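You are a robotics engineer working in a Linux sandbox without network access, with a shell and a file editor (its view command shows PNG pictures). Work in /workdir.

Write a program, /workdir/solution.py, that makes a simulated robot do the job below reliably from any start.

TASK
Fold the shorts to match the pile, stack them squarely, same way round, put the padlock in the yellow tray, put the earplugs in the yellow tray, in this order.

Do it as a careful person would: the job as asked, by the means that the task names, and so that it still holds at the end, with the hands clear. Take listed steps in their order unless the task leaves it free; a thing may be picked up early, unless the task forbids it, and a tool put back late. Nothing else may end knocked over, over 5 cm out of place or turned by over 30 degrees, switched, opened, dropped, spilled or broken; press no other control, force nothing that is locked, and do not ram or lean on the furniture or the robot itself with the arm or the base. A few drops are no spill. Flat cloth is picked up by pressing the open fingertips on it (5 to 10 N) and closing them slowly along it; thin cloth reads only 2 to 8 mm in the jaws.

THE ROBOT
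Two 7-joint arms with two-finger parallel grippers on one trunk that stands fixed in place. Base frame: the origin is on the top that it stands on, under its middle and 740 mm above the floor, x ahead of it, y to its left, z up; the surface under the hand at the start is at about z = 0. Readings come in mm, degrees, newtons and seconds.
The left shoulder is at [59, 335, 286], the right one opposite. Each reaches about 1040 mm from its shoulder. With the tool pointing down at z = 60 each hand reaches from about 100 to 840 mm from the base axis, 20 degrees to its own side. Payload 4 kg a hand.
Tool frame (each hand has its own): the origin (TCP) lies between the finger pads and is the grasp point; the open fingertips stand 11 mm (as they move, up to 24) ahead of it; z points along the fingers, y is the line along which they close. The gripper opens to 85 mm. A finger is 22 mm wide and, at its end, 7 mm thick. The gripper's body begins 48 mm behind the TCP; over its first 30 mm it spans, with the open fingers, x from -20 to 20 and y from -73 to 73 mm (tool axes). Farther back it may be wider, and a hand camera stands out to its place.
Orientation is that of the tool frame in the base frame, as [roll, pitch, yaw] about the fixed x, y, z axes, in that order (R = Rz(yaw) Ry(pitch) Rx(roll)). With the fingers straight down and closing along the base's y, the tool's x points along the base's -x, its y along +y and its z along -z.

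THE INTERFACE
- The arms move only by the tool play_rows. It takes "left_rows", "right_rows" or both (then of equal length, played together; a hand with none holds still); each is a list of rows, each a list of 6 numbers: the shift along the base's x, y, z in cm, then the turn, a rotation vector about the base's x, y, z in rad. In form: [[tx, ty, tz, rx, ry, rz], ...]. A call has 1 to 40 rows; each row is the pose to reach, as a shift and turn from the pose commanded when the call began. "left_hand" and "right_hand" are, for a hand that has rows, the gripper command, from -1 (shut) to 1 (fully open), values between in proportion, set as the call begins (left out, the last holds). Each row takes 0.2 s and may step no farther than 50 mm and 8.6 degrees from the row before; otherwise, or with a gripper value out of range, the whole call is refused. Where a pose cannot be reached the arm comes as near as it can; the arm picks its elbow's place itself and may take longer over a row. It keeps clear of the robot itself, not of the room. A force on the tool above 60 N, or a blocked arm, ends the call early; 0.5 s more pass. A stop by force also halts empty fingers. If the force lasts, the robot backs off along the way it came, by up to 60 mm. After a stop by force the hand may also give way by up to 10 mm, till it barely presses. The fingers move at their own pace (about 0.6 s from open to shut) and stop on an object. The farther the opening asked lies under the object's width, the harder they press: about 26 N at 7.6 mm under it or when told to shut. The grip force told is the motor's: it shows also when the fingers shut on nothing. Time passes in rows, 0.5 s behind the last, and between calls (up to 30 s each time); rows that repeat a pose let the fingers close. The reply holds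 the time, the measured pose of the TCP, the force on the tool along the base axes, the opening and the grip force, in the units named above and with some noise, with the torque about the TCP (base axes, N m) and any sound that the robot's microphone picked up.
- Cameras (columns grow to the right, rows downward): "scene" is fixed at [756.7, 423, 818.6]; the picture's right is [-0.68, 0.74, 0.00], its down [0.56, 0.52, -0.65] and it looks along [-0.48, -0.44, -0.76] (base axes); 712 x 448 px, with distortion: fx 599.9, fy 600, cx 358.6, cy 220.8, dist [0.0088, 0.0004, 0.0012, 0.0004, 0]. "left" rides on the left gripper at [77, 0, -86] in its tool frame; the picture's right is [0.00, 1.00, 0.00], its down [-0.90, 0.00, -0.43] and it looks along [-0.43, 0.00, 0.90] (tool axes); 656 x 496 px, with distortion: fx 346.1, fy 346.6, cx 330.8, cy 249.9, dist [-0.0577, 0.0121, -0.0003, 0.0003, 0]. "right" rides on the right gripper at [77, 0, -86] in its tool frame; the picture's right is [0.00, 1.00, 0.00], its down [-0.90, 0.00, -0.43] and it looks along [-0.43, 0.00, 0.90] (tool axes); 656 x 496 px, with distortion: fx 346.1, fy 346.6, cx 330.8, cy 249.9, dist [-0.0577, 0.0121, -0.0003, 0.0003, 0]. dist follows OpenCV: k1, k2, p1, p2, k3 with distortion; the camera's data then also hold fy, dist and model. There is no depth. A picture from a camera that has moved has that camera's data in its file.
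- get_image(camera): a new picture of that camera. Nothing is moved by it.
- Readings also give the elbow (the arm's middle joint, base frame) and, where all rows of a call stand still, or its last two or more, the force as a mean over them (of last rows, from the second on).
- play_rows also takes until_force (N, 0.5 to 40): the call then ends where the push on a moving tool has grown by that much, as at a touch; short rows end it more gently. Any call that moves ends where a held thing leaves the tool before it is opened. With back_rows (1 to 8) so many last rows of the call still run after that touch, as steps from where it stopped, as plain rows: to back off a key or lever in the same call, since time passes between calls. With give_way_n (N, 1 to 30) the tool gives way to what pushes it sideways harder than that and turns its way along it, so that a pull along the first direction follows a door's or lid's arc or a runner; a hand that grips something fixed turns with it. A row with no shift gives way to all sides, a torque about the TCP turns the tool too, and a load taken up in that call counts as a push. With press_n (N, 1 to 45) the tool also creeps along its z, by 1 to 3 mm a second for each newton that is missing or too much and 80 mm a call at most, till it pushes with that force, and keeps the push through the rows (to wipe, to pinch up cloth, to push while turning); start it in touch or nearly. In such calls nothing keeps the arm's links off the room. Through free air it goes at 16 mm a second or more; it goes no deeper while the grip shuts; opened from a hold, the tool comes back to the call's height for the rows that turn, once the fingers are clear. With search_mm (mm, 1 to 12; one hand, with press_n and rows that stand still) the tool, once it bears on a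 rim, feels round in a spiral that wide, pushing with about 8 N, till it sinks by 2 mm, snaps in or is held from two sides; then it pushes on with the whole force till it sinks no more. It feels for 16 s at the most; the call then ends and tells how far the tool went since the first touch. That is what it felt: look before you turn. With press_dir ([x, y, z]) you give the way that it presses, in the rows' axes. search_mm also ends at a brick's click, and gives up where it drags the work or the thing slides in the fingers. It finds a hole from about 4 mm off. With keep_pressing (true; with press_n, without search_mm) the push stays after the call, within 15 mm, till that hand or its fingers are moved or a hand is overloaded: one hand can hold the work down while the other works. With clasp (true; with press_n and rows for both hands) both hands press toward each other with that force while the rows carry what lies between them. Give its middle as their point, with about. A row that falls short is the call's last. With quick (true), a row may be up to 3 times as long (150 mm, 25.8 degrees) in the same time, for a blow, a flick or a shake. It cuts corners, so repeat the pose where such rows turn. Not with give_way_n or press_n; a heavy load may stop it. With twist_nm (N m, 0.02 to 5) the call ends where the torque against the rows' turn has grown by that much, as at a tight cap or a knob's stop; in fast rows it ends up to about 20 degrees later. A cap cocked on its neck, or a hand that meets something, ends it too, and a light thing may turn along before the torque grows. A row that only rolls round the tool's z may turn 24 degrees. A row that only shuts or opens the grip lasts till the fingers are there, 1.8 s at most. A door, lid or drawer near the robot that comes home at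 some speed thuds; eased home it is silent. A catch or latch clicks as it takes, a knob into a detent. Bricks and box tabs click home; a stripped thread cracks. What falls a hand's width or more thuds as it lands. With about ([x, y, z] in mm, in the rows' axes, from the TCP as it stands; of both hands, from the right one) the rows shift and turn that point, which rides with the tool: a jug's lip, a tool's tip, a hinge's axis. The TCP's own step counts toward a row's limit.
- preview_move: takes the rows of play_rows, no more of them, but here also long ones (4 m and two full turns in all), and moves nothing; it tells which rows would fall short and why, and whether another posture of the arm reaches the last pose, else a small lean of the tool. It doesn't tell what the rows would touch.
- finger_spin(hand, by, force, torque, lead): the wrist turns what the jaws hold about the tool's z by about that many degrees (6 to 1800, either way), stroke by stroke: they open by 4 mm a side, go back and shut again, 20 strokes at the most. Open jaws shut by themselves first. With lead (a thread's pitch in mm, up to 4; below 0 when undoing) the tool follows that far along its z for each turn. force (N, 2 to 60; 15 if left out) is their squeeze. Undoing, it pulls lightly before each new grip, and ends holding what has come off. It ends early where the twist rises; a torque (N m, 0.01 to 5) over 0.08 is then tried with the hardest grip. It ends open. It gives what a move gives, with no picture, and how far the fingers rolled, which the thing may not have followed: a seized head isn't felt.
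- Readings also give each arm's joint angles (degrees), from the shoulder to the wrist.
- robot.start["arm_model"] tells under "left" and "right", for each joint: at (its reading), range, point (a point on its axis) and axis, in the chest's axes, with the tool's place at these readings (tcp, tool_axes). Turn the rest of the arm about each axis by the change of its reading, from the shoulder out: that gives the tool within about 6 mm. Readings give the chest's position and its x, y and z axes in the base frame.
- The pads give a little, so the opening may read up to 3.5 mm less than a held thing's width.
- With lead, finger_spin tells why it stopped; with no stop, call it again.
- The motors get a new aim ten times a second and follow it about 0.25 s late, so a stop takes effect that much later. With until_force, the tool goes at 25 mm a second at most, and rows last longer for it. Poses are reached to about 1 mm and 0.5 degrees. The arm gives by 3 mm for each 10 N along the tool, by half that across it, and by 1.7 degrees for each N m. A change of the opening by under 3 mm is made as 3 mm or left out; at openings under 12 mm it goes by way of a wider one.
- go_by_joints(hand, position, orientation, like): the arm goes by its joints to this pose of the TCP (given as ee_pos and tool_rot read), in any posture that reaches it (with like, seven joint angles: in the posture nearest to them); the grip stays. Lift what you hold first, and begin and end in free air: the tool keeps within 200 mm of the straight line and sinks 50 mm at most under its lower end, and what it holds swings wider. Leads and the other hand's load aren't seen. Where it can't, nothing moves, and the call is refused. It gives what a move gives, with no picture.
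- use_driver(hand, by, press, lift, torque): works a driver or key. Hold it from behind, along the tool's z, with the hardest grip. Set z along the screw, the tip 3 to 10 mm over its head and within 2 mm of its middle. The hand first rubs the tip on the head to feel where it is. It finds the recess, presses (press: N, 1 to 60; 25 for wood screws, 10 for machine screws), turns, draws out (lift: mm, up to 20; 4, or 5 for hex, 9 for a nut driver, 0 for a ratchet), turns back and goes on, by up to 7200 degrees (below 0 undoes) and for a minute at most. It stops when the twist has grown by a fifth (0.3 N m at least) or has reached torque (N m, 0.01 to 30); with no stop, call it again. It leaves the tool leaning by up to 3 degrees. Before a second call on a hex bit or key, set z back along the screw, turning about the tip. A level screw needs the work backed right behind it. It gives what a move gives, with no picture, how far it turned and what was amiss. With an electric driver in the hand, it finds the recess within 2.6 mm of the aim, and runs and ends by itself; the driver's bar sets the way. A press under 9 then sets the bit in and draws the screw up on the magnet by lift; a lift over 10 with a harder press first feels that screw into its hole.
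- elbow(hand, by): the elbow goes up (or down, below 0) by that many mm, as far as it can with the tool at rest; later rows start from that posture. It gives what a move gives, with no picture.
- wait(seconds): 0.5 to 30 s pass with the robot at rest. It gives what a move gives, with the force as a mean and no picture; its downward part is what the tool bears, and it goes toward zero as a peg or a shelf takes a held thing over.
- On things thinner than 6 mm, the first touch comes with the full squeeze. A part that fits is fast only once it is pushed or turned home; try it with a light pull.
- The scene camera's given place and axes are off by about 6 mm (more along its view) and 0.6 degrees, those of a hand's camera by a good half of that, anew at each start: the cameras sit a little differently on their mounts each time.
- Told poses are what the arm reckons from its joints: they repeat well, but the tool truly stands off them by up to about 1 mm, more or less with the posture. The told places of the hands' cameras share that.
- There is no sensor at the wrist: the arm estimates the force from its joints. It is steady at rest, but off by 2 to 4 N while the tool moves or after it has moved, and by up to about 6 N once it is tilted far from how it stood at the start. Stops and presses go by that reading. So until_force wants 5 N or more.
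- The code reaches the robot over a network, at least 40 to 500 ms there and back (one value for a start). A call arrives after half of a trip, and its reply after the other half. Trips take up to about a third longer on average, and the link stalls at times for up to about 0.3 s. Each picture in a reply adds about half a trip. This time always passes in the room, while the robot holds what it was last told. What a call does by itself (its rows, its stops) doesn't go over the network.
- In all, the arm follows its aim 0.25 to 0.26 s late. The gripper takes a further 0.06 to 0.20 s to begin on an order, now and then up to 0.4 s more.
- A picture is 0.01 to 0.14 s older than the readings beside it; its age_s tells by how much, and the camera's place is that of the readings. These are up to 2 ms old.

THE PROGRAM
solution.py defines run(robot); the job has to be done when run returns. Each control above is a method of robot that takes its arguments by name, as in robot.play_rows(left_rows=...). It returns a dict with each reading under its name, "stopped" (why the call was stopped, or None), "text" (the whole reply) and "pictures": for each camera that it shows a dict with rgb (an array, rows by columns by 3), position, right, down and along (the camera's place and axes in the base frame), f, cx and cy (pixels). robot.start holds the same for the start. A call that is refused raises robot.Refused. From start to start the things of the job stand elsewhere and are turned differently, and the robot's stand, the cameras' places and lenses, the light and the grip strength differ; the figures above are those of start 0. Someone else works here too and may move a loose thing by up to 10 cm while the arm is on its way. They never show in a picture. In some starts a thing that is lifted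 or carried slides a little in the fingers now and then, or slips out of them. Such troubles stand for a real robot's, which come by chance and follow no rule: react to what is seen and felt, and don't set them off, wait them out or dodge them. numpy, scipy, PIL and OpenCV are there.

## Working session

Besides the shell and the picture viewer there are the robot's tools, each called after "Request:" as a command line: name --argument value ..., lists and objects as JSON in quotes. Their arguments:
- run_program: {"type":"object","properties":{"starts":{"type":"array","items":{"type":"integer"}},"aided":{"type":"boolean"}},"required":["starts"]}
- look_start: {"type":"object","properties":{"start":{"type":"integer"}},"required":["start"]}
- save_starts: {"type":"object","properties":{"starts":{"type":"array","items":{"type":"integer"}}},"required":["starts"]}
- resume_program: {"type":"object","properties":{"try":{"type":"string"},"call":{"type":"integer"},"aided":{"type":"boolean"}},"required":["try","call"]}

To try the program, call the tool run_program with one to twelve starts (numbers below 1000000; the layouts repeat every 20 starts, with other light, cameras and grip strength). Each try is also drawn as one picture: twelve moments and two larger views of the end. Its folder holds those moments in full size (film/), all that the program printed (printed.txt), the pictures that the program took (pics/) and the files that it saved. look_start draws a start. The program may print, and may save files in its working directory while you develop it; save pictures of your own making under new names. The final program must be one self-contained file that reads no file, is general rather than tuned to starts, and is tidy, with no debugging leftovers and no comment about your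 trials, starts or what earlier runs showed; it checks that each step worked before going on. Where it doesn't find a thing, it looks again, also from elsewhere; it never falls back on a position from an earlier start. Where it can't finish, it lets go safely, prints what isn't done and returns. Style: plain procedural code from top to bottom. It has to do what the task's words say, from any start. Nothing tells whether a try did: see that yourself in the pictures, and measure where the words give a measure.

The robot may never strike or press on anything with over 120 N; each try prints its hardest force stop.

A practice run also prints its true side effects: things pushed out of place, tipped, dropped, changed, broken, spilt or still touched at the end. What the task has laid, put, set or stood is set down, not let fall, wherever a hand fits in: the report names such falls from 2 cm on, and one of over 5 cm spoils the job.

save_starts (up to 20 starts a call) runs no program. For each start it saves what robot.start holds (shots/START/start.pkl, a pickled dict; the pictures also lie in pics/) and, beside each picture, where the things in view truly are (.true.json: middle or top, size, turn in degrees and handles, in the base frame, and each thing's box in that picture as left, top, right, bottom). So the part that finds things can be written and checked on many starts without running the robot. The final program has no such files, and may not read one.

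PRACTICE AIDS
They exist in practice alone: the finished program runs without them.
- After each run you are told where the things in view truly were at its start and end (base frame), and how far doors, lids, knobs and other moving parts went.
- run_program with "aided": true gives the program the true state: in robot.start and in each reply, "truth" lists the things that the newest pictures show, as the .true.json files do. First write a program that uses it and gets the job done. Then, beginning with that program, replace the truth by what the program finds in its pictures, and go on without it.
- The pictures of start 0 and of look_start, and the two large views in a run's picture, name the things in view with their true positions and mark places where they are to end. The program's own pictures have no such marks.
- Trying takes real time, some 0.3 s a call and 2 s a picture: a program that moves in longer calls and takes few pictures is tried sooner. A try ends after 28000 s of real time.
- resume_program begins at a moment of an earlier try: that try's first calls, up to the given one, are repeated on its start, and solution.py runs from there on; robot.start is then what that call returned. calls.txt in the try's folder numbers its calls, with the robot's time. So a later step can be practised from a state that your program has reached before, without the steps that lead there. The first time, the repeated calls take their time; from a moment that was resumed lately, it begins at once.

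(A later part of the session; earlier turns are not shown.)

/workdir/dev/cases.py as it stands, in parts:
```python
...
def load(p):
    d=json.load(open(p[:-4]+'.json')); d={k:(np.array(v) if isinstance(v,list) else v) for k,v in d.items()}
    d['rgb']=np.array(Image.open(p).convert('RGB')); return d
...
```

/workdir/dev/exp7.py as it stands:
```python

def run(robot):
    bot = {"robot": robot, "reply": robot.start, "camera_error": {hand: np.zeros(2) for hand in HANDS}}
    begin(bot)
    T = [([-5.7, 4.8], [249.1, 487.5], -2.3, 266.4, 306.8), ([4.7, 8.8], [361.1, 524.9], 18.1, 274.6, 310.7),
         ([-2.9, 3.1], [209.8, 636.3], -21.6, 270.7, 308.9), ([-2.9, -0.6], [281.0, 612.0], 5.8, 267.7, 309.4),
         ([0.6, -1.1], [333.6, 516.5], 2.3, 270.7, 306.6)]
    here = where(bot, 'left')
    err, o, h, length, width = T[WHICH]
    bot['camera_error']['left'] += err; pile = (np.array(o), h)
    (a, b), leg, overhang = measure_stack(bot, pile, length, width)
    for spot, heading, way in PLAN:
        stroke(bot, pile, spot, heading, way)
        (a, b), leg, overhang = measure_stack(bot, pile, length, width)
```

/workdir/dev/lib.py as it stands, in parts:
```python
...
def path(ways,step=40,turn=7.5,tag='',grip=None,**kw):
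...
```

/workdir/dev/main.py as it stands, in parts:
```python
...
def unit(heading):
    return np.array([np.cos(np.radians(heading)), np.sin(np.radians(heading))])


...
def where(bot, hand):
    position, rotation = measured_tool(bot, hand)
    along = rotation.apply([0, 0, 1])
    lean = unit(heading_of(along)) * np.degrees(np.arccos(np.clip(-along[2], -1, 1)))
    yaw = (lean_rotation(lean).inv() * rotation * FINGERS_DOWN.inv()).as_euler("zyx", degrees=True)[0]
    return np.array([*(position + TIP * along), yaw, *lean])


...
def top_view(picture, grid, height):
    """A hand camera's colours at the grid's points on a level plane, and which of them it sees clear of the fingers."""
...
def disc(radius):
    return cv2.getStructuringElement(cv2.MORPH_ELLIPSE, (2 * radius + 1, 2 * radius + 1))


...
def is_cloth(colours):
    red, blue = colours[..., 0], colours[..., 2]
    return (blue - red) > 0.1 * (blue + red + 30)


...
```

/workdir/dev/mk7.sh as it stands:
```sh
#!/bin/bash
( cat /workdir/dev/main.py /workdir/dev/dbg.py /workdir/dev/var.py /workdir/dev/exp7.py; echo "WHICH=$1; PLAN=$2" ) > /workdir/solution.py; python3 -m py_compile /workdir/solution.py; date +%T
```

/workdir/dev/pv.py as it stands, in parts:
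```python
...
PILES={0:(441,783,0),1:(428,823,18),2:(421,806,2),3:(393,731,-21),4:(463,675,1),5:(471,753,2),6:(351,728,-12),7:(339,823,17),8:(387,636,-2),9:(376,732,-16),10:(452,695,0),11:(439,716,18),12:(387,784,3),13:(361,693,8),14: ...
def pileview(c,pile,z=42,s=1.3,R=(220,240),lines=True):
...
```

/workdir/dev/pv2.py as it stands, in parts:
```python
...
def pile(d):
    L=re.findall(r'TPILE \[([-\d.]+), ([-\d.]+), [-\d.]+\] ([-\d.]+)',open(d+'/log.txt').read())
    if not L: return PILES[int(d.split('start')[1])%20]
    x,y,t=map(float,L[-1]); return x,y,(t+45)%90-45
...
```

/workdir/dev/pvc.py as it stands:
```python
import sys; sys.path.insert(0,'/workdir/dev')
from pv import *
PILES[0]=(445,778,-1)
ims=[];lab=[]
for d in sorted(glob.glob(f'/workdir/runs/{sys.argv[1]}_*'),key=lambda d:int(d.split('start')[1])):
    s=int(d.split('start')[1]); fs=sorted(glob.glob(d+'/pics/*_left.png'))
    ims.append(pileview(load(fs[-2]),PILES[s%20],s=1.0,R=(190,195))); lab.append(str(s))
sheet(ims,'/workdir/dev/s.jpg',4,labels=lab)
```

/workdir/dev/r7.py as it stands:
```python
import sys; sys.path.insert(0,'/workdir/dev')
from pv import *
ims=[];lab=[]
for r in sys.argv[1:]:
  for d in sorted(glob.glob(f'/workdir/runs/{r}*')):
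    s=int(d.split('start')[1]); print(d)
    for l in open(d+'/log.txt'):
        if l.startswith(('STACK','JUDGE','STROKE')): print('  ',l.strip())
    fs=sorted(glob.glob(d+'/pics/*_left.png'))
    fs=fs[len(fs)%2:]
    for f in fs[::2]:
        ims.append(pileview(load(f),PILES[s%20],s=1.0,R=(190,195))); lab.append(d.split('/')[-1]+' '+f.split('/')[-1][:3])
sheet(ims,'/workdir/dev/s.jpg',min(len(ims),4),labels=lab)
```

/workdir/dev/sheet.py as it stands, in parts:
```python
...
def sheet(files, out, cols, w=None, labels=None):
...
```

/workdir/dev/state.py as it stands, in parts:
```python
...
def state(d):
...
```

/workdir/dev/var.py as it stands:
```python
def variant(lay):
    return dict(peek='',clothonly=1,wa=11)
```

Request:
run_program --starts '[156,157,158,159,160,161,162,163,164,165,166,167]'

```text
start 156: the program ran to its end; ended at 221 s after 131 calls; force stops 0; side effects: none; picture: runs/042_start156/film.png
truly, at the start (base frame, mm): blue work shorts middle [372.0, 295.0, 3.0], its own corners (two of the hem, then the upper outer ends) [[610.0, -22.0, 7.0], [610.0, 612.0, 7.0], [130.0, 493.0, 7.0], [131.0, 100.0, 11.0]], the middle of its top edge [130.0, 295.0, 2.0], 100% lying open; padlock middle [524.0, -200.0, 9.0], turned -96.0 degrees; issue tray top [380.0, -95.0, 4.0], turned 90.0 degrees; earplugs middle [592.0, -117.0, 10.0], turned 100.0 degrees; yellow tray middle [380.0, -95.0, 13.0], turned 90.0 degrees
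truly, at the end (base frame, mm): blue work shorts middle [412.0, 797.0, 43.0], its own corners (two of the hem, then the upper outer ends) [[318.0, 933.0, 33.0], [303.0, 945.0, 13.0], [268.0, 825.0, 35.0], [268.0, 823.0, 57.0]], the middle of its top edge [301.0, 646.0, 48.0], 29% lying open; padlock middle [411.0, -96.0, 13.0], turned -1.0 degrees; issue tray top [380.0, -95.0, 4.0], turned 90.0 degrees; earplugs middle [353.0, -93.0, 14.0], turned -180.0 degrees; yellow tray middle [380.0, -95.0, 13.0], turned 90.0 degrees; folded blue shorts middle [392.0, 810.0, 24.0], turned 98.0 degrees; folded blue shorts middle [396.0, 816.0, 8.0], turned 95.0 degrees
Done.

start 157: the program ran to its end; ended at 204 s after 119 calls; force stops 0; side effects: none; picture: runs/042_start157/film.png
truly, at the start (base frame, mm): blue work shorts middle [372.0, 195.0, 3.0], its own corners (two of the hem, then the upper outer ends) [[610.0, -122.0, 7.0], [610.0, 512.0, 7.0], [130.0, 393.0, 7.0], [131.0, 0.0, 11.0]], the middle of its top edge [130.0, 195.0, 2.0], 100% lying open; padlock middle [524.0, -198.0, 9.0], turned -12.0 degrees; issue tray top [380.0, -195.0, 4.0], turned 90.0 degrees; earplugs middle [606.0, -202.0, 10.0], turned -118.0 degrees; yellow tray middle [380.0, -195.0, 13.0], turned 90.0 degrees
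truly, at the end (base frame, mm): blue work shorts middle [452.0, 717.0, 42.0], its own corners (two of the hem, then the upper outer ends) [[330.0, 829.0, 33.0], [303.0, 841.0, 27.0], [292.0, 724.0, 37.0], [306.0, 714.0, 57.0]], the middle of its top edge [358.0, 544.0, 46.0], 31% lying open; padlock middle [410.0, -197.0, 13.0], turned -1.0 degrees; issue tray top [380.0, -195.0, 4.0], turned 90.0 degrees; earplugs middle [352.0, -196.0, 14.0], turned 0.0 degrees; yellow tray middle [380.0, -195.0, 13.0], turned 90.0 degrees; folded blue shorts middle [437.0, 728.0, 24.0], turned 111.0 degrees; folded blue shorts middle [440.0, 735.0, 8.0], turned 108.0 degrees
Done.

start 158: the program ran to its end; ended at 220 s after 130 calls; force stops 0; side effects: none; picture: runs/042_start158/film.png
truly, at the start (base frame, mm): blue work shorts middle [372.0, 295.0, 3.0], its own corners (two of the hem, then the upper outer ends) [[610.0, -22.0, 7.0], [610.0, 612.0, 7.0], [130.0, 493.0, 7.0], [131.0, 100.0, 11.0]], the middle of its top edge [130.0, 295.0, 2.0], 100% lying open; padlock middle [546.0, -61.0, 9.0], turned 103.0 degrees; issue tray top [380.0, -95.0, 4.0], turned 90.0 degrees; earplugs middle [472.0, -255.0, 10.0], turned 173.0 degrees; yellow tray middle [380.0, -95.0, 13.0], turned 90.0 degrees
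truly, at the end (base frame, mm): blue work shorts middle [402.0, 821.0, 41.0], its own corners (two of the hem, then the upper outer ends) [[296.0, 952.0, 33.0], [275.0, 969.0, 27.0], [247.0, 846.0, 36.0], [253.0, 827.0, 58.0]], the middle of its top edge [295.0, 656.0, 40.0], 31% lying open; padlock middle [409.0, -93.0, 13.0], turned -179.0 degrees; issue tray top [380.0, -95.0, 4.0], turned 90.0 degrees; earplugs middle [351.0, -95.0, 14.0], turned 180.0 degrees; yellow tray middle [380.0, -95.0, 13.0], turned 90.0 degrees; folded blue shorts middle [384.0, 834.0, 24.0], turned 102.0 degrees; folded blue shorts middle [388.0, 840.0, 8.0], turned 99.0 degrees
Done.

start 159: the program ran to its end; ended at 216 s after 111 calls; force stops 0; side effects: none; picture: runs/042_start159/film.png
truly, at the start (base frame, mm): blue work shorts middle [372.0, 295.0, 3.0], its own corners (two of the hem, then the upper outer ends) [[610.0, -22.0, 7.0], [610.0, 612.0, 7.0], [130.0, 493.0, 7.0], [131.0, 100.0, 11.0]], the middle of its top edge [130.0, 295.0, 2.0], 100% lying open; padlock middle [513.0, -200.0, 9.0], turned -44.0 degrees; issue tray top [380.0, -95.0, 4.0], turned 90.0 degrees; earplugs middle [518.0, -95.0, 10.0], turned -21.0 degrees; yellow tray middle [380.0, -95.0, 13.0], turned 90.0 degrees
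truly, at the end (base frame, mm): blue work shorts middle [405.0, 787.0, 42.0], its own corners (two of the hem, then the upper outer ends) [[317.0, 927.0, 33.0], [302.0, 941.0, 20.0], [261.0, 843.0, 35.0], [265.0, 828.0, 52.0]], the middle of its top edge [271.0, 649.0, 43.0], 29% lying open; padlock middle [409.0, -96.0, 13.0], turned -1.0 degrees; issue tray top [380.0, -95.0, 4.0], turned 90.0 degrees; earplugs middle [351.0, -94.0, 14.0], turned 0.0 degrees; yellow tray middle [380.0, -95.0, 13.0], turned 90.0 degrees; folded blue shorts middle [393.0, 801.0, 24.0], turned 95.0 degrees; folded blue shorts middle [398.0, 807.0, 8.0], turned 93.0 degrees
Done.

start 160: the program ran to its end; ended at 186 s after 111 calls; force stops 0; side effects: none; picture: runs/042_start160/film.png
truly, at the start (base frame, mm): blue work shorts middle [372.0, 295.0, 3.0], its own corners (two of the hem, then the upper outer ends) [[610.0, -22.0, 7.0], [610.0, 612.0, 7.0], [130.0, 493.0, 7.0], [131.0, 100.0, 11.0]], the middle of its top edge [130.0, 295.0, 2.0], 100% lying open; padlock middle [598.0, -195.0, 9.0], turned -116.0 degrees; issue tray top [476.0, -206.0, 4.0], turned 4.0 degrees; earplugs middle [586.0, -81.0, 10.0], turned 82.0 degrees; yellow tray middle [476.0, -206.0, 13.0], turned 4.0 degrees
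truly, at the end (base frame, mm): blue work shorts middle [459.0, 762.0, 41.0], its own corners (two of the hem, then the upper outer ends) [[394.0, 927.0, 33.0], [364.0, 934.0, 24.0], [314.0, 821.0, 37.0], [318.0, 799.0, 56.0]], the middle of its top edge [316.0, 625.0, 40.0], 31% lying open; padlock middle [473.0, -175.0, 13.0], turned -85.0 degrees; issue tray top [476.0, -206.0, 4.0], turned 4.0 degrees; earplugs middle [477.0, -233.0, 14.0], turned 93.0 degrees; yellow tray middle [476.0, -206.0, 13.0], turned 4.0 degrees; folded blue shorts middle [445.0, 778.0, 24.0], turned 89.0 degrees; folded blue shorts middle [450.0, 784.0, 8.0], turned 86.0 degrees
Done.

start 161: the program ran to its end; ended at 209 s after 111 calls; force stops 0; side effects: none; picture: runs/042_start161/film.png
truly, at the start (base frame, mm): blue work shorts middle [372.0, 295.0, 3.0], its own corners (two of the hem, then the upper outer ends) [[610.0, -22.0, 7.0], [610.0, 612.0, 7.0], [130.0, 493.0, 7.0], [131.0, 100.0, 11.0]], the middle of its top edge [130.0, 295.0, 2.0], 100% lying open; padlock middle [513.0, -129.0, 9.0], turned -68.0 degrees; issue tray top [380.0, -95.0, 4.0], turned 90.0 degrees; earplugs middle [514.0, -240.0, 10.0], turned -52.0 degrees; yellow tray middle [380.0, -95.0, 13.0], turned 90.0 degrees
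truly, at the end (base frame, mm): blue work shorts middle [446.0, 814.0, 41.0], its own corners (two of the hem, then the upper outer ends) [[335.0, 931.0, 33.0], [314.0, 948.0, 23.0], [288.0, 831.0, 36.0], [297.0, 819.0, 55.0]], the middle of its top edge [339.0, 645.0, 46.0], 31% lying open; padlock middle [410.0, -97.0, 13.0], turned -1.0 degrees; issue tray top [380.0, -95.0, 4.0], turned 90.0 degrees; earplugs middle [351.0, -96.0, 14.0], turned 0.0 degrees; yellow tray middle [380.0, -95.0, 13.0], turned 90.0 degrees; folded blue shorts middle [428.0, 824.0, 24.0], turned 108.0 degrees
Done.

start 162: the program ran to its end; ended at 220 s after 127 calls; force stops 0; side effects: none; picture: runs/042_start162/film.png
truly, at the start (base frame, mm): blue work shorts middle [372.0, 295.0, 3.0], its own corners (two of the hem, then the upper outer ends) [[610.0, -22.0, 7.0], [610.0, 612.0, 7.0], [130.0, 493.0, 7.0], [131.0, 100.0, 11.0]], the middle of its top edge [130.0, 295.0, 2.0], 100% lying open; padlock middle [536.0, -213.0, 9.0], turned -64.0 degrees; issue tray top [380.0, -95.0, 4.0], turned 90.0 degrees; earplugs middle [570.0, -129.0, 10.0], turned 12.0 degrees; yellow tray middle [380.0, -95.0, 13.0], turned 90.0 degrees
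truly, at the end (base frame, mm): blue work shorts middle [431.0, 793.0, 42.0], its own corners (two of the hem, then the upper outer ends) [[358.0, 951.0, 32.0], [343.0, 962.0, 32.0], [277.0, 814.0, 31.0], [274.0, 828.0, 45.0]], the middle of its top edge [304.0, 646.0, 49.0], 30% lying open; padlock middle [411.0, -96.0, 13.0], turned -1.0 degrees; issue tray top [380.0, -95.0, 4.0], turned 90.0 degrees; earplugs middle [352.0, -96.0, 14.0], turned -180.0 degrees; yellow tray middle [380.0, -95.0, 13.0], turned 90.0 degrees; folded blue shorts middle [422.0, 807.0, 24.0], turned 92.0 degrees; folded blue shorts middle [427.0, 813.0, 8.0], turned 89.0 degrees
Done.

start 163: the program ran to its end; ended at 205 s after 111 calls; force stops 0; side effects: none; picture: runs/042_start163/film.png
truly, at the start (base frame, mm): blue work shorts middle [372.0, 195.0, 3.0], its own corners (two of the hem, then the upper outer ends) [[610.0, -122.0, 7.0], [610.0, 512.0, 7.0], [130.0, 393.0, 7.0], [131.0, 0.0, 11.0]], the middle of its top edge [130.0, 195.0, 2.0], 100% lying open; padlock middle [544.0, -240.0, 9.0], turned 69.0 degrees; issue tray top [380.0, -195.0, 4.0], turned 90.0 degrees; earplugs middle [541.0, -174.0, 10.0], turned 86.0 degrees; yellow tray middle [380.0, -195.0, 13.0], turned 90.0 degrees
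truly, at the end (base frame, mm): blue work shorts middle [400.0, 711.0, 42.0], its own corners (two of the hem, then the upper outer ends) [[383.0, 879.0, 33.0], [387.0, 910.0, 21.0], [284.0, 801.0, 35.0], [283.0, 801.0, 53.0]], the middle of its top edge [224.0, 627.0, 49.0], 30% lying open; padlock middle [409.0, -194.0, 13.0], turned -179.0 degrees; issue tray top [380.0, -195.0, 4.0], turned 90.0 degrees; earplugs middle [351.0, -195.0, 14.0], turned 180.0 degrees; yellow tray middle [380.0, -195.0, 13.0], turned 90.0 degrees; folded blue shorts middle [394.0, 731.0, 24.0], turned 69.0 degrees; folded blue shorts middle [401.0, 735.0, 8.0], turned 66.0 degrees
Done.

start 164: the program ran to its end; ended at 195 s after 111 calls; force stops 0; side effects: none; picture: runs/042_start164/film.png
truly, at the start (base frame, mm): blue work shorts middle [372.0, 145.0, 3.0], its own corners (two of the hem, then the upper outer ends) [[610.0, -172.0, 7.0], [610.0, 462.0, 7.0], [130.0, 343.0, 7.0], [131.0, -50.0, 11.0]], the middle of its top edge [130.0, 145.0, 2.0], 100% lying open; padlock middle [522.0, -288.0, 9.0], turned -1.0 degrees; issue tray top [380.0, -245.0, 4.0], turned 90.0 degrees; earplugs middle [591.0, -358.0, 10.0], turned 145.0 degrees; yellow tray middle [380.0, -245.0, 13.0], turned 90.0 degrees
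truly, at the end (base frame, mm): blue work shorts middle [477.0, 662.0, 42.0], its own corners (two of the hem, then the upper outer ends) [[408.0, 814.0, 33.0], [392.0, 832.0, 26.0], [330.0, 716.0, 36.0], [329.0, 708.0, 54.0]], the middle of its top edge [332.0, 525.0, 45.0], 31% lying open; padlock middle [412.0, -245.0, 13.0], turned -1.0 degrees; issue tray top [380.0, -245.0, 4.0], turned 90.0 degrees; earplugs middle [353.0, -244.0, 14.0], turned -180.0 degrees; yellow tray middle [380.0, -245.0, 13.0], turned 90.0 degrees; folded blue shorts middle [465.0, 676.0, 24.0], turned 91.0 degrees; folded blue shorts middle [469.0, 682.0, 8.0], turned 89.0 degrees
Done.

start 165: the program ran to its end; ended at 219 s after 119 calls; force stops 0; side effects: none; picture: runs/042_start165/film.png
truly, at the start (base frame, mm): blue work shorts middle [372.0, 245.0, 3.0], its own corners (two of the hem, then the upper outer ends) [[610.0, -72.0, 7.0], [610.0, 562.0, 7.0], [130.0, 443.0, 7.0], [131.0, 50.0, 11.0]], the middle of its top edge [130.0, 245.0, 2.0], 100% lying open; padlock middle [594.0, -205.0, 9.0], turned 94.0 degrees; issue tray top [380.0, -145.0, 4.0], turned 90.0 degrees; earplugs middle [500.0, -172.0, 10.0], turned 18.0 degrees; yellow tray middle [380.0, -145.0, 13.0], turned 90.0 degrees
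truly, at the end (base frame, mm): blue work shorts middle [484.0, 739.0, 42.0], its own corners (two of the hem, then the upper outer ends) [[408.0, 890.0, 34.0], [391.0, 904.0, 22.0], [334.0, 798.0, 36.0], [339.0, 777.0, 52.0]], the middle of its top edge [340.0, 602.0, 38.0], 31% lying open; padlock middle [410.0, -144.0, 13.0], turned -179.0 degrees; issue tray top [380.0, -145.0, 4.0], turned 90.0 degrees; earplugs middle [353.0, -146.0, 14.0], turned -180.0 degrees; yellow tray middle [380.0, -145.0, 13.0], turned 90.0 degrees
Done.

start 166: the program ran to its end; ended at 237 s after 119 calls; force stops 0; side effects: none; picture: runs/042_start166/film.png
truly, at the start (base frame, mm): blue work shorts middle [372.0, 195.0, 3.0], its own corners (two of the hem, then the upper outer ends) [[610.0, -122.0, 7.0], [610.0, 512.0, 7.0], [130.0, 393.0, 7.0], [131.0, 0.0, 11.0]], the middle of its top edge [130.0, 195.0, 2.0], 100% lying open; padlock middle [532.0, -194.0, 9.0], turned 55.0 degrees; issue tray top [380.0, -195.0, 4.0], turned 90.0 degrees; earplugs middle [611.0, -229.0, 10.0], turned 0.0 degrees; yellow tray middle [380.0, -195.0, 13.0], turned 90.0 degrees
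truly, at the end (base frame, mm): blue work shorts middle [365.0, 711.0, 43.0], its own corners (two of the hem, then the upper outer ends) [[334.0, 875.0, 33.0], [319.0, 895.0, 23.0], [240.0, 780.0, 34.0], [237.0, 788.0, 56.0]], the middle of its top edge [202.0, 607.0, 46.0], 30% lying open; padlock middle [409.0, -194.0, 13.0], turned -179.0 degrees; issue tray top [380.0, -195.0, 4.0], turned 90.0 degrees; earplugs middle [351.0, -193.0, 14.0], turned 1.0 degrees; yellow tray middle [380.0, -195.0, 13.0], turned 90.0 degrees; folded blue shorts middle [352.0, 728.0, 24.0], turned 78.0 degrees; folded blue shorts middle [358.0, 733.0, 8.0], turned 76.0 degrees
Done.

start 167: the program ran to its end; ended at 256 s after 139 calls; force stops 0; side effects: none; picture: runs/042_start167/film.png
truly, at the start (base frame, mm): blue work shorts middle [372.0, 295.0, 3.0], its own corners (two of the hem, then the upper outer ends) [[610.0, -22.0, 7.0], [610.0, 612.0, 7.0], [130.0, 493.0, 7.0], [131.0, 100.0, 11.0]], the middle of its top edge [130.0, 295.0, 2.0], 100% lying open; padlock middle [563.0, -235.0, 9.0], turned 135.0 degrees; issue tray top [380.0, -95.0, 4.0], turned 90.0 degrees; earplugs middle [583.0, -116.0, 10.0], turned 100.0 degrees; yellow tray middle [380.0, -95.0, 13.0], turned 90.0 degrees
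truly, at the end (base frame, mm): blue work shorts middle [363.0, 809.0, 42.0], its own corners (two of the hem, then the upper outer ends) [[238.0, 923.0, 33.0], [219.0, 950.0, 28.0], [216.0, 806.0, 34.0], [218.0, 800.0, 57.0]], the middle of its top edge [288.0, 633.0, 44.0], 30% lying open; padlock middle [409.0, -92.0, 13.0], turned -178.0 degrees; issue tray top [380.0, -95.0, 4.0], turned 90.0 degrees; earplugs middle [351.0, -94.0, 14.0], turned 180.0 degrees; yellow tray middle [380.0, -95.0, 13.0], turned 90.0 degrees; folded blue shorts middle [339.0, 824.0, 24.0], turned 107.0 degrees; folded blue shorts middle [342.0, 831.0, 8.0], turned 105.0 degrees
Done.
```

```bash
cd /workdir && python3 dev/pvc.py 042; cat <<EOF | python3 dev/ev.py
156 392 810 98 318 933 303 945 268 825 268 823 301 646
157 437 728 111 330 829 303 841 292 724 306 714 358 544
158 384 834 102 296 952 275 969 247 846 253 827 295 656
159 393 801 95 317 927 302 941 261 843 265 828 271 649
160 445 778 89 394 927 364 934 314 821 318 799 316 625
161 428 824 108 335 931 314 948 288 831 297 819 339 645
162 422 807 92 358 951 343 962 277 814 274 828 304 646
163 394 731 69 383 879 387 910 284 801 283 801 224 627
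164 465 676 91 408 814 392 832 330 716 329 708 332 525
165 472 753 92 408 890 391 904 334 798 339 777 340 602
166 352 728 78 334 875 319 895 240 780 237 788 202 607
167 339 824 107 238 923 219 950 216 806 218 800 288 633
EOF
for s in $(seq 156 167); do echo $s left $(ls runs/042_start$s/pics/*_left.png | wc -l) right $(ls runs/042_start$s/pics/*_right.png | wc -l) calls $(wc -l < runs/042_start$s/calls.txt); done
```

```text
156 [-56,132] [-69,146] [-121,32] [-121,30] [-113,-150]  waist out -18  right out -8  left out -12  width 296
157 [-64,133] [-85,154] [-137,48] [-127,34] [-140,-143]  waist out 1  right out -15  left out -4  width 297
158 [-62,134] [-79,155] [-132,40] [-130,20] [-124,-156]  waist out -7  right out -2  left out -3  width 311
159 [-65,132] [-78,147] [-128,53] [-125,38] [-135,-141]  waist out -4  right out -17  left out -11  width 288
160 [-54,148] [-84,155] [-132,41] [-127,19] [-126,-155]  waist out -7  right out -3  left out -3  width 310
161 [-55,131] [-70,153] [-131,50] [-126,36] [-140,-143]  waist out 1  right out -15  left out -5  width 296
162 [-59,146] [-74,158] [-145,12] [-147,26] [-124,-157]  waist out 8  right out -1  left out 0  width 315
163 [-63,134] [-71,165] [-128,26] [-129,26] [-121,-158]  waist out -10  right out 0  left out 7  width 323
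164 [-55,139] [-70,157] [-134,42] [-135,34] [-136,-149]  waist out -3  right out -9  left out -1  width 306
165 [-59,139] [-76,154] [-136,50] [-132,29] [-137,-146]  waist out -2  right out -12  left out -4  width 300
166 [-48,140] [-67,156] [-120,28] [-125,35] [-122,-150]  waist out -14  right out -8  left out -2  width 306
167 [-68,124] [-78,156] [-123,19] [-123,12] [-105,-168]  waist out -16  right out 10  left out -2  width 324
156 left 18 right 24 calls 131
157 left 14 right 26 calls 119
158 left 16 right 25 calls 130
159 left 14 right 22 calls 111
160 left 14 right 22 calls 111
161 left 14 right 22 calls 111
162 left 18 right 22 calls 127
163 left 14 right 22 calls 111
164 left 14 right 22 calls 111
165 left 16 right 22 calls 119
166 left 16 right 22 calls 119
167 left 16 right 29 calls 139
```

View /workdir/dev/s.jpg

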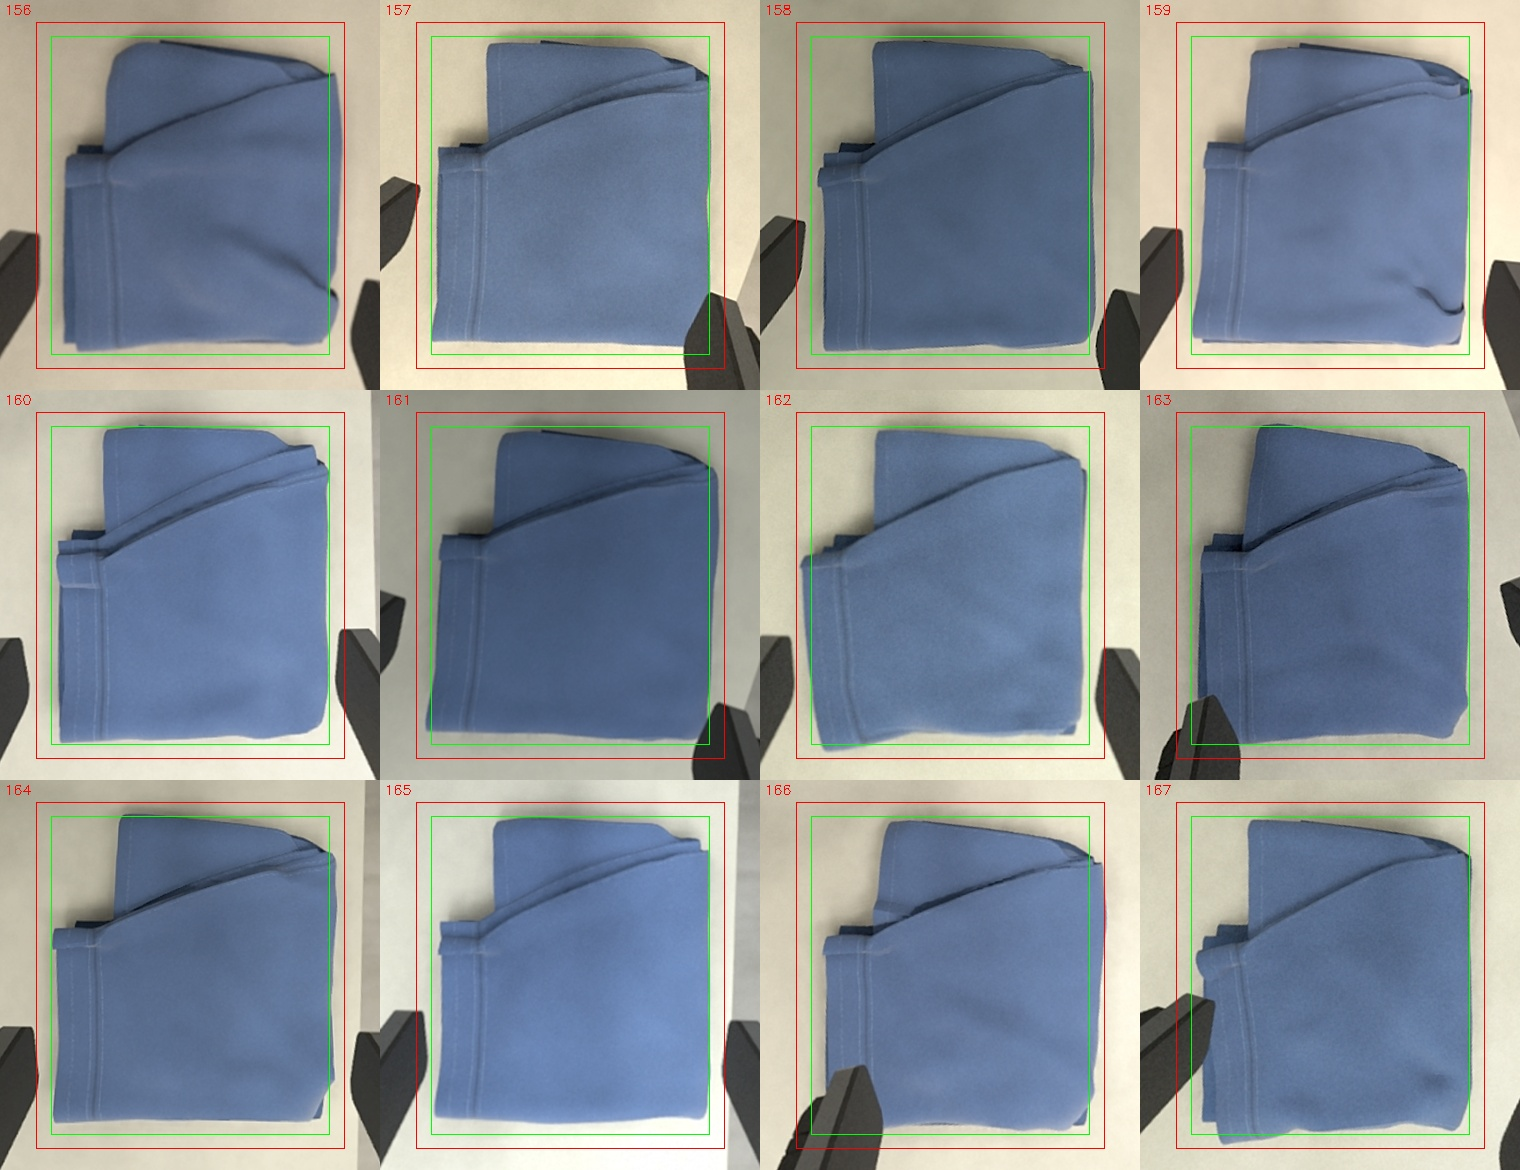

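```bash
cd /workdir && cat > dev/t_cr.py <<'EOF'
import sys,pickle,os; sys.path.insert(0,'/workdir/dev')
from state import *; from sheet import sheet
rows=[]
for r in sys.argv[1:]:
  for d in sorted(glob.glob(f'/workdir/runs/{r}*'),key=lambda d:int(d.split('start')[1])):
    cf='/tmp/st_'+d.split('/')[-1]+'.pkl'
    if not os.path.exists(cf):
        try: pickle.dump(state(d),open(cf,'wb'))
        except Exception as e: print(d,e); continue
    err,(pile,length,width),views=pickle.load(open(cf,'rb'))
    ps=views[-1]
    aa,bb=np.meshgrid(np.arange(length-130,length+20),np.arange(150,-20,-1))
    grid=pile[0]+aa[...,None]*M.unit(pile[1])+bb[...,None]*M.unit(pile[1]+90)
    col,seen=M.top_view(ps[1],grid,50)
    cloth=M.is_cloth(col)&seen
    g=col[...,2]; g=np.where(cloth,g,np.median(g[cloth])).astype('f4'); g=cv2.GaussianBlur(g,(0,0),1.5)/np.median(g[cloth])
    bh=cv2.morphologyEx(g,cv2.MORPH_BLACKHAT,M.disc(10))
    inner=(cv2.erode(cloth.astype('u1'),M.disc(8))>0)&(bb>30)&(bb<130)
    sc=np.sort(bh[inner])[-100]
    im=np.clip(col*(150/np.median(col[...,2][cloth])),0,255).astype('u1')[...,::-1].copy()
    rows.append((sc,d.split('/')[-1].replace('start',''),im))
rows.sort(key=lambda r:-r[0])
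print([(round(float(s),2),n) for s,n,_ in rows])
sheet([cv2.resize(r[2],None,fx=1.3,fy=1.3) for r in rows[:27]],'/workdir/dev/s.jpg',9,labels=[f'{r[1]} {r[0]:.2f}' for r in rows[:27]])
EOF
python3 dev/t_cr.py 042 040 036 029 028 026
```

```text
[(0.3, '042_159'), (0.22, '042_156'), (0.11, '042_167'), (0.09, '026_76'), (0.07, '029_98'), (0.07, '036_148'), (0.07, '028_80'), (0.06, '026_90'), (0.06, '042_158'), (0.06, '028_90'), (0.06, '042_162'), (0.06, '036_151'), (0.06, '029_142'), (0.05, '040_148'), (0.05, '040_153'), (0.05, '036_149'), (0.05, '029_93'), (0.05, '026_89'), (0.05, '026_86'), (0.05, '042_163'), (0.04, '028_66'), (0.04, '029_143'), (0.04, '036_144'), (0.04, '036_153'), (0.04, '028_88'), (0.04, '042_166'), (0.04, '028_91'), (0.04, '029_96'), (0.04, '042_164'), (0.04, '029_140'), (0.04, '028_63'), (0.04, '040_149'), (0.04, '029_141'), (0.04, '026_85'), (0.04, '040_155'), (0.04, '028_86'), (0.04, '040_146'), (0.04, '042_160'), (0.04, '040_144'), (0.04, '040_143'), (0.04, '028_84'), (0.04, '042_157'), (0.04, '036_154'), (0.04, '028_85'), (0.04, '040_151'), (0.04, '026_67'), (0.03, '026_80'), (0.03, '029_99'), (0.03, '029_94'), (0.03, '042_161'), (0.03, '036_145'), (0.03, '026_91'), (0.03, '029_97'), (0.03, '026_88'), (0.03, '040_63'), (0.03, '040_150'), (0.03, '029_92'), (0.03, '036_147'), (0.03, '028_77'), (0.03, '026_77'), (0.03, '036_146'), (0.03, '028_71'), (0.03, '028_89'), (0.03, '042_165'), (0.03, '026_63'), (0.02, '036_150'), (0.02, '026_84'), (0.02, '036_152'), (0.02, '036_155'), (0.02, '029_95')]
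```

View /workdir/dev/s.jpg

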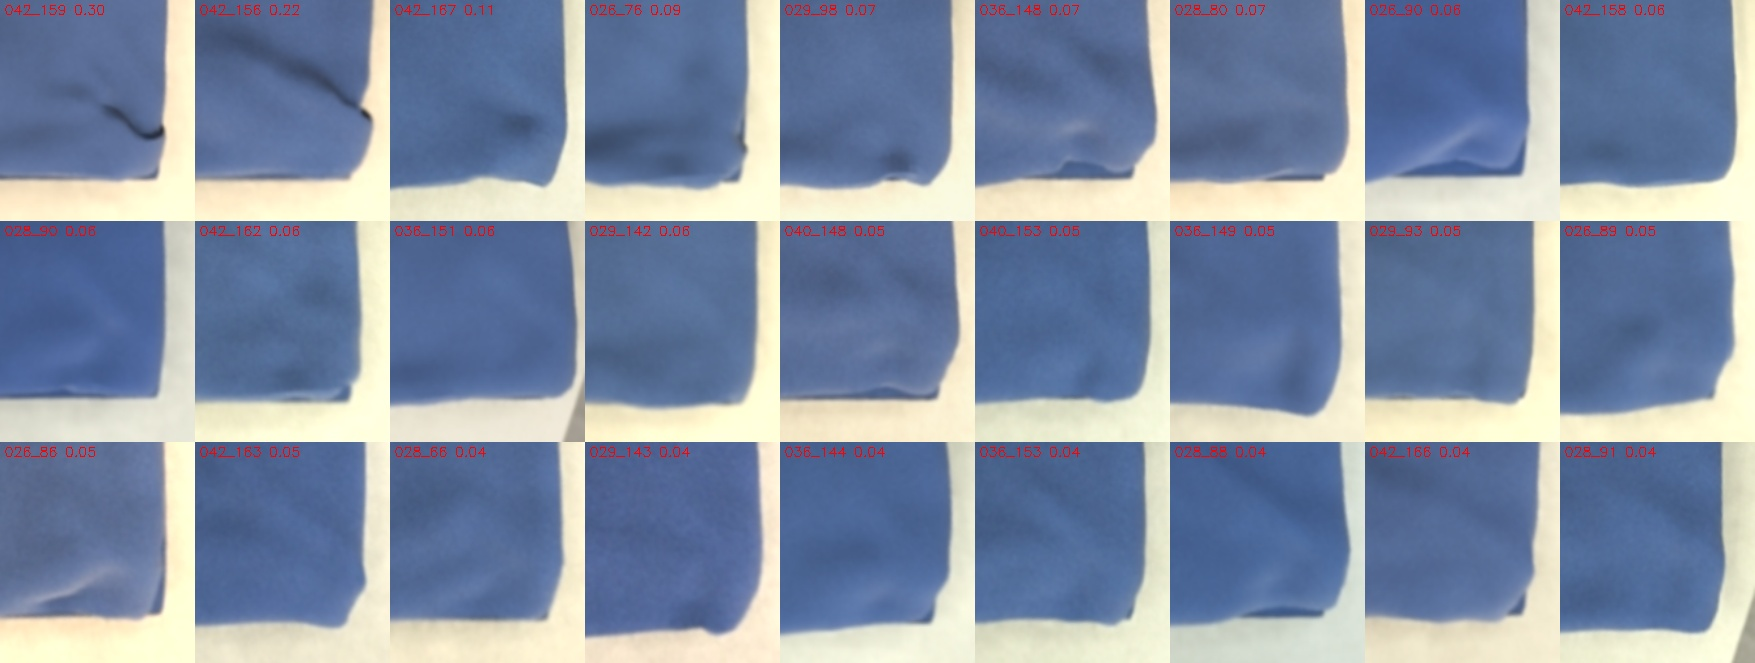

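```bash
cd /workdir && python3 dev/state.py 042; for s in 156 159; do echo $s; grep -n get_image runs/042_start$s/calls.txt | awk -F: '{print $1}' | head -20 | tr '\n' ' '; echo; done; python3 - <<'EOF'
import sys; sys.path.insert(0,'/workdir/dev')
from pv import *
ims=[];lab=[]
for s in (156,162):
    fs=sorted(glob.glob(f'/workdir/runs/042_start{s}/pics/*_left.png'))
    for f in fs[12::2]:
        ims.append(pileview(load(f),PILES[s%20],s=1.0,R=(190,195))); lab.append(str(s)+' '+f.split('/')[-1][:3])
sheet(ims,'/workdir/dev/s.jpg',3,labels=lab)
EOF
```

```text
042_start156 [2.5, 0.3] [280.2, 636.4] 8.0 272.4 308.2 | corner 27,-8 leg -10 over 10 | corner 9,10 leg -10 over 9 | corner 9,12 leg -2 over 11 | 
042_start157 [1.2, -1.6] [364.1, 537.1] 20.3 268.8 307.1 | corner -4,11 leg -2 over 5 | 
042_start158 [2.3, -1.9] [281.7, 653.7] 11.5 271.5 308.1 | corner 12,-2 leg -6 over 7 | corner 13,2 leg -0 over 6 | 
042_start159 [-1.4, -2.7] [271.4, 634.8] 4.6 268.5 308.3 | corner -1,19 leg -4 over 1 | 
042_start160 [5.0, 1.3] [305.2, 627.3] -1.1 271.4 308.9 | corner 11,-4 leg 0 over 4 | 
042_start161 [2.6, -0.2] [345.8, 632.3] 17.4 275.2 311.5 | corner -1,13 leg -2 over 6 | 
042_start162 [-1.4, 1.6] [290.4, 648.8] 1.1 269.5 307.3 | corner 35,-20 leg 2 over 20 | corner 21,-12 leg 3 over 12 | corner 16,-8 leg 3 over 13 | 
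042_start163 [-0.6, 1.4] [210.8, 636.1] -21.6 270.3 309.3 | corner 15,-5 leg 9 over 6 | 
042_start164 [3.1, -1.0] [331.7, 515.6] 2.3 275.1 310.5 | corner -0,13 leg 3 over 7 | 
042_start165 [5.2, -1.6] [342.3, 594.0] 2.3 269.9 308.2 | corner -1,7 leg -9 over 3 | corner -1,9 leg -1 over 3 | 
042_start166 [-1.6, -3.0] [184.2, 604.9] -12.9 274.4 310.5 | corner 15,8 leg 15 over 12 | corner 15,8 leg 2 over 11 | 
042_start167 [2.8, 2.8] [254.3, 634.8] 16.3 272.1 308.9 | corner 34,-16 leg -7 over 16 | corner 11,10 leg 0 over 11 | 
156
4 6 8 9 19 21 23 25 27 29 31 33 55 57 63 65 71 73 75 77 
159
4 6 8 9 19 21 23 25 27 29 31 33 55 57 59 61 63 65 67 69 
```

View /workdir/dev/s.jpg

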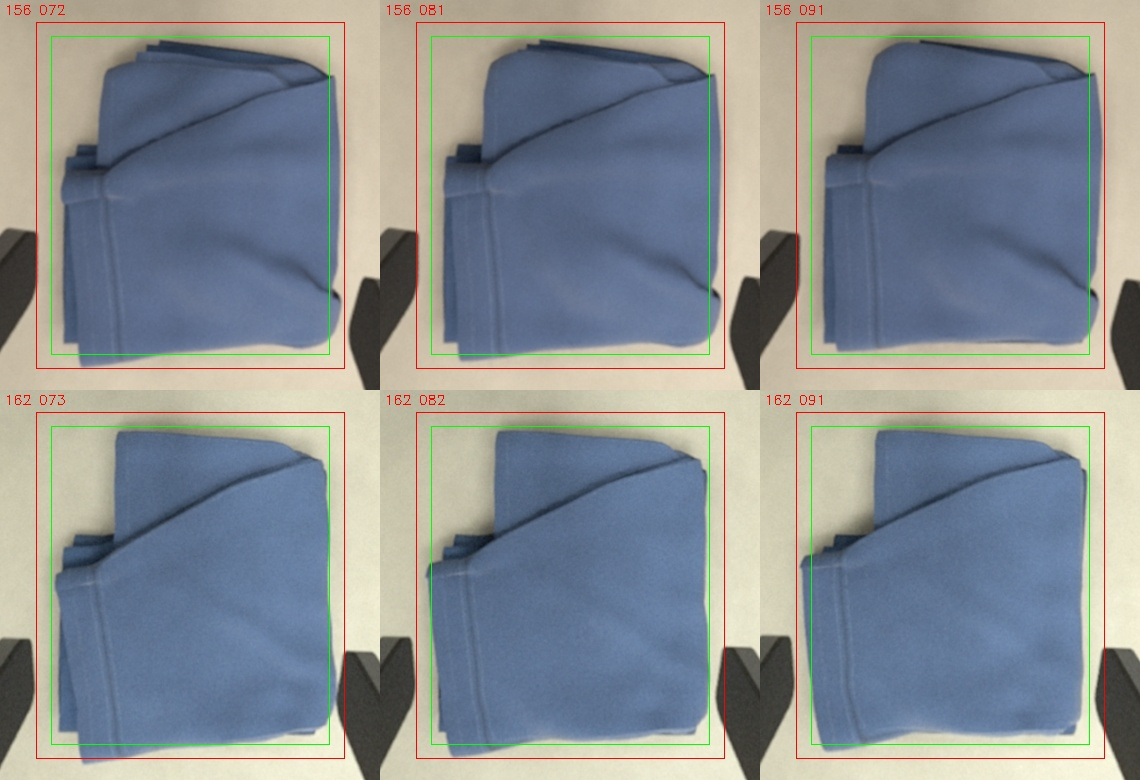

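```bash
cd /workdir && sed -i 's/(\[0.6, -1.1\], \[333.6, 516.5\], 2.3, 270.7, 306.6)\]/([0.6, -1.1], [333.6, 516.5], 2.3, 270.7, 306.6), ([-1.4, -2.7], [271.4, 634.8], 4.6, 268.5, 308.3), ([2.5, 0.3], [280.2, 636.4], 8.0, 272.4, 308.2)]/' dev/exp7.py && dev/mk7.sh 5 "[((240,22),270,12),((240,18),270,10)]"
```

```text
11:47:05
```

Request:
resume_program --try "042_start159" --call 53 --aided true

```text
start 159: the program ran to its end; ended at 162 s after 20 calls; force stops 0; side effects: none; picture: runs/043_start159/film.png
truly, at the start (base frame, mm): blue work shorts middle [372.0, 295.0, 3.0], its own corners (two of the hem, then the upper outer ends) [[610.0, -22.0, 7.0], [610.0, 612.0, 7.0], [130.0, 493.0, 7.0], [131.0, 100.0, 11.0]], the middle of its top edge [130.0, 295.0, 2.0], 100% lying open; padlock middle [513.0, -200.0, 9.0], turned -44.0 degrees; issue tray top [380.0, -95.0, 4.0], turned 90.0 degrees; earplugs middle [518.0, -95.0, 10.0], turned -21.0 degrees; yellow tray middle [380.0, -95.0, 13.0], turned 90.0 degrees
truly, at the end (base frame, mm): blue work shorts middle [406.0, 785.0, 41.0], its own corners (two of the hem, then the upper outer ends) [[317.0, 926.0, 33.0], [303.0, 940.0, 20.0], [262.0, 842.0, 36.0], [270.0, 817.0, 60.0]], the middle of its top edge [271.0, 646.0, 41.0], 30% lying open; padlock middle [513.0, -200.0, 9.0], turned -44.0 degrees; issue tray top [380.0, -95.0, 4.0], turned 90.0 degrees; earplugs middle [518.0, -95.0, 10.0], turned -21.0 degrees; folded blue shorts middle [393.0, 801.0, 24.0], turned 95.0 degrees; folded blue shorts middle [398.0, 807.0, 8.0], turned 93.0 degrees; yellow tray middle [380.0, -95.0, 13.0], turned 90.0 degrees
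```

```bash
cd /workdir && dev/mk7.sh 6 "[((244,22),270,12),((244,18),270,10)]"
```

```text
11:58:32
```

Request:
resume_program --try "042_start156" --call 69 --aided true

```text
start 156: the program ran to its end; ended at 174 s after 20 calls; force stops 0; side effects: none; picture: runs/044_start156/film.png
truly, at the start (base frame, mm): blue work shorts middle [372.0, 295.0, 3.0], its own corners (two of the hem, then the upper outer ends) [[610.0, -22.0, 7.0], [610.0, 612.0, 7.0], [130.0, 493.0, 7.0], [131.0, 100.0, 11.0]], the middle of its top edge [130.0, 295.0, 2.0], 100% lying open; padlock middle [524.0, -200.0, 9.0], turned -96.0 degrees; issue tray top [380.0, -95.0, 4.0], turned 90.0 degrees; earplugs middle [592.0, -117.0, 10.0], turned 100.0 degrees; yellow tray middle [380.0, -95.0, 13.0], turned 90.0 degrees
truly, at the end (base frame, mm): blue work shorts middle [413.0, 797.0, 43.0], its own corners (two of the hem, then the upper outer ends) [[318.0, 933.0, 33.0], [303.0, 944.0, 13.0], [269.0, 825.0, 36.0], [271.0, 818.0, 59.0]], the middle of its top edge [302.0, 643.0, 46.0], 30% lying open; padlock middle [524.0, -200.0, 9.0], turned -96.0 degrees; issue tray top [380.0, -95.0, 4.0], turned 90.0 degrees; earplugs middle [592.0, -117.0, 10.0], turned 100.0 degrees; folded blue shorts middle [392.0, 810.0, 24.0], turned 98.0 degrees; folded blue shorts middle [396.0, 816.0, 8.0], turned 95.0 degrees; yellow tray middle [380.0, -95.0, 13.0], turned 90.0 degrees
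```

```bash
cd /workdir && cp dev/clean_042.py solution.py; python3 dev/r7.py 043 044
```

```text
/workdir/runs/043_start159
   STACK -1.0 1.0 10.0 -3.0 corner [ 3. 16.] leg -4
   JUDGE [-65,132,33] [-78,147,20] [-128,53,35] [-125,38,52] [-135,-141,43] [11,-15,42] top 67.0 corners [-85,142] [-135,-141] [120,-141] [136,109]
   STROKE [240  22] 270 12
   STACK -1.0 2.0 5.0 -3.0 corner [ 1. 16.] leg -5
   JUDGE [-65,132,33] [-78,147,20] [-128,52,36] [-123,35,55] [-135,-141,44] [12,-16,42] top 63.0 corners [-85,142] [-135,-141] [118,-145] [136,109]
   STROKE [240  18] 270 10
   STACK -1.0 2.0 -1.0 -3.0 corner [ 1. 14.] leg -5
   JUDGE [-65,131,33] [-78,146,20] [-127,52,36] [-121,27,60] [-135,-144,41] [12,-17,41] top 63.0 corners [-84,142] [-135,-144] [118,-151] [137,107]
/workdir/runs/044_start156
   STACK 7.0 10.0 5.0 -3.0 corner [ 9. 12.] leg -2
   JUDGE [-56,132,33] [-69,146,13] [-121,32,35] [-121,30,57] [-113,-150,48] [18,-16,43] top 70.0 corners [-81,142] [-111,-152] [128,-135] [140,121]
   STROKE [244  22] 270 12
   STACK 6.0 11.0 4.0 -3.0 corner [ 9. 10.] leg -2
   JUDGE [-56,132,33] [-69,146,13] [-121,32,35] [-120,28,58] [-112,-151,48] [19,-16,43] top 68.0 corners [-80,142] [-111,-152] [130,-136] [141,121]
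   STROKE [244  18] 270 10
   STACK 7.0 10.0 2.0 -3.0 corner [ 9. 12.] leg -2
   JUDGE [-56,132,33] [-69,145,13] [-120,32,36] [-119,25,59] [-112,-153,46] [19,-16,43] top 67.0 corners [-80,142] [-112,-153] [124,-145] [141,120]
```

View /workdir/dev/s.jpg

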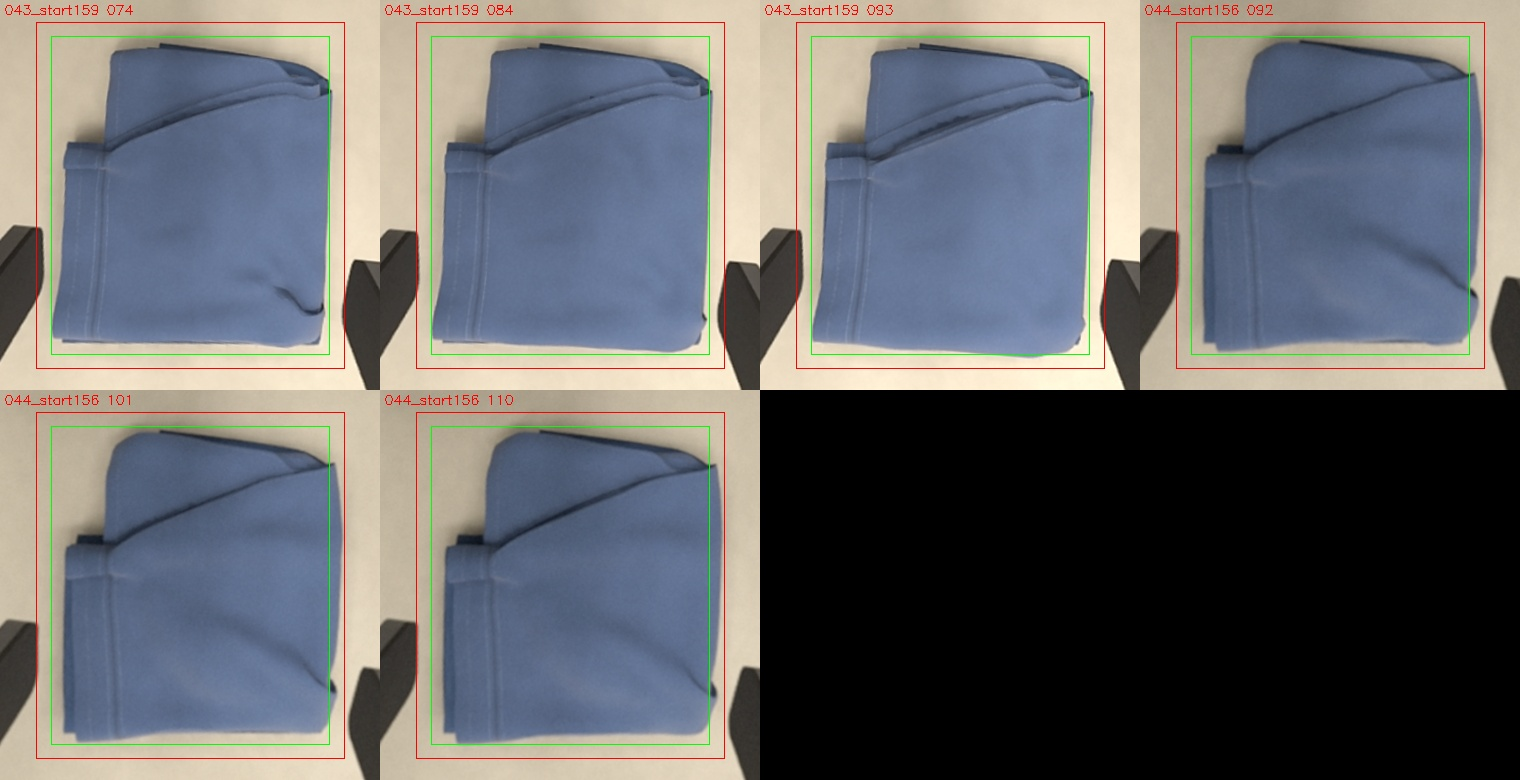

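```bash
cd /workdir && dev/mk7.sh 6 "[((236,30),250,20),((240,24),250,14)]"
```

```text
12:11:22
```

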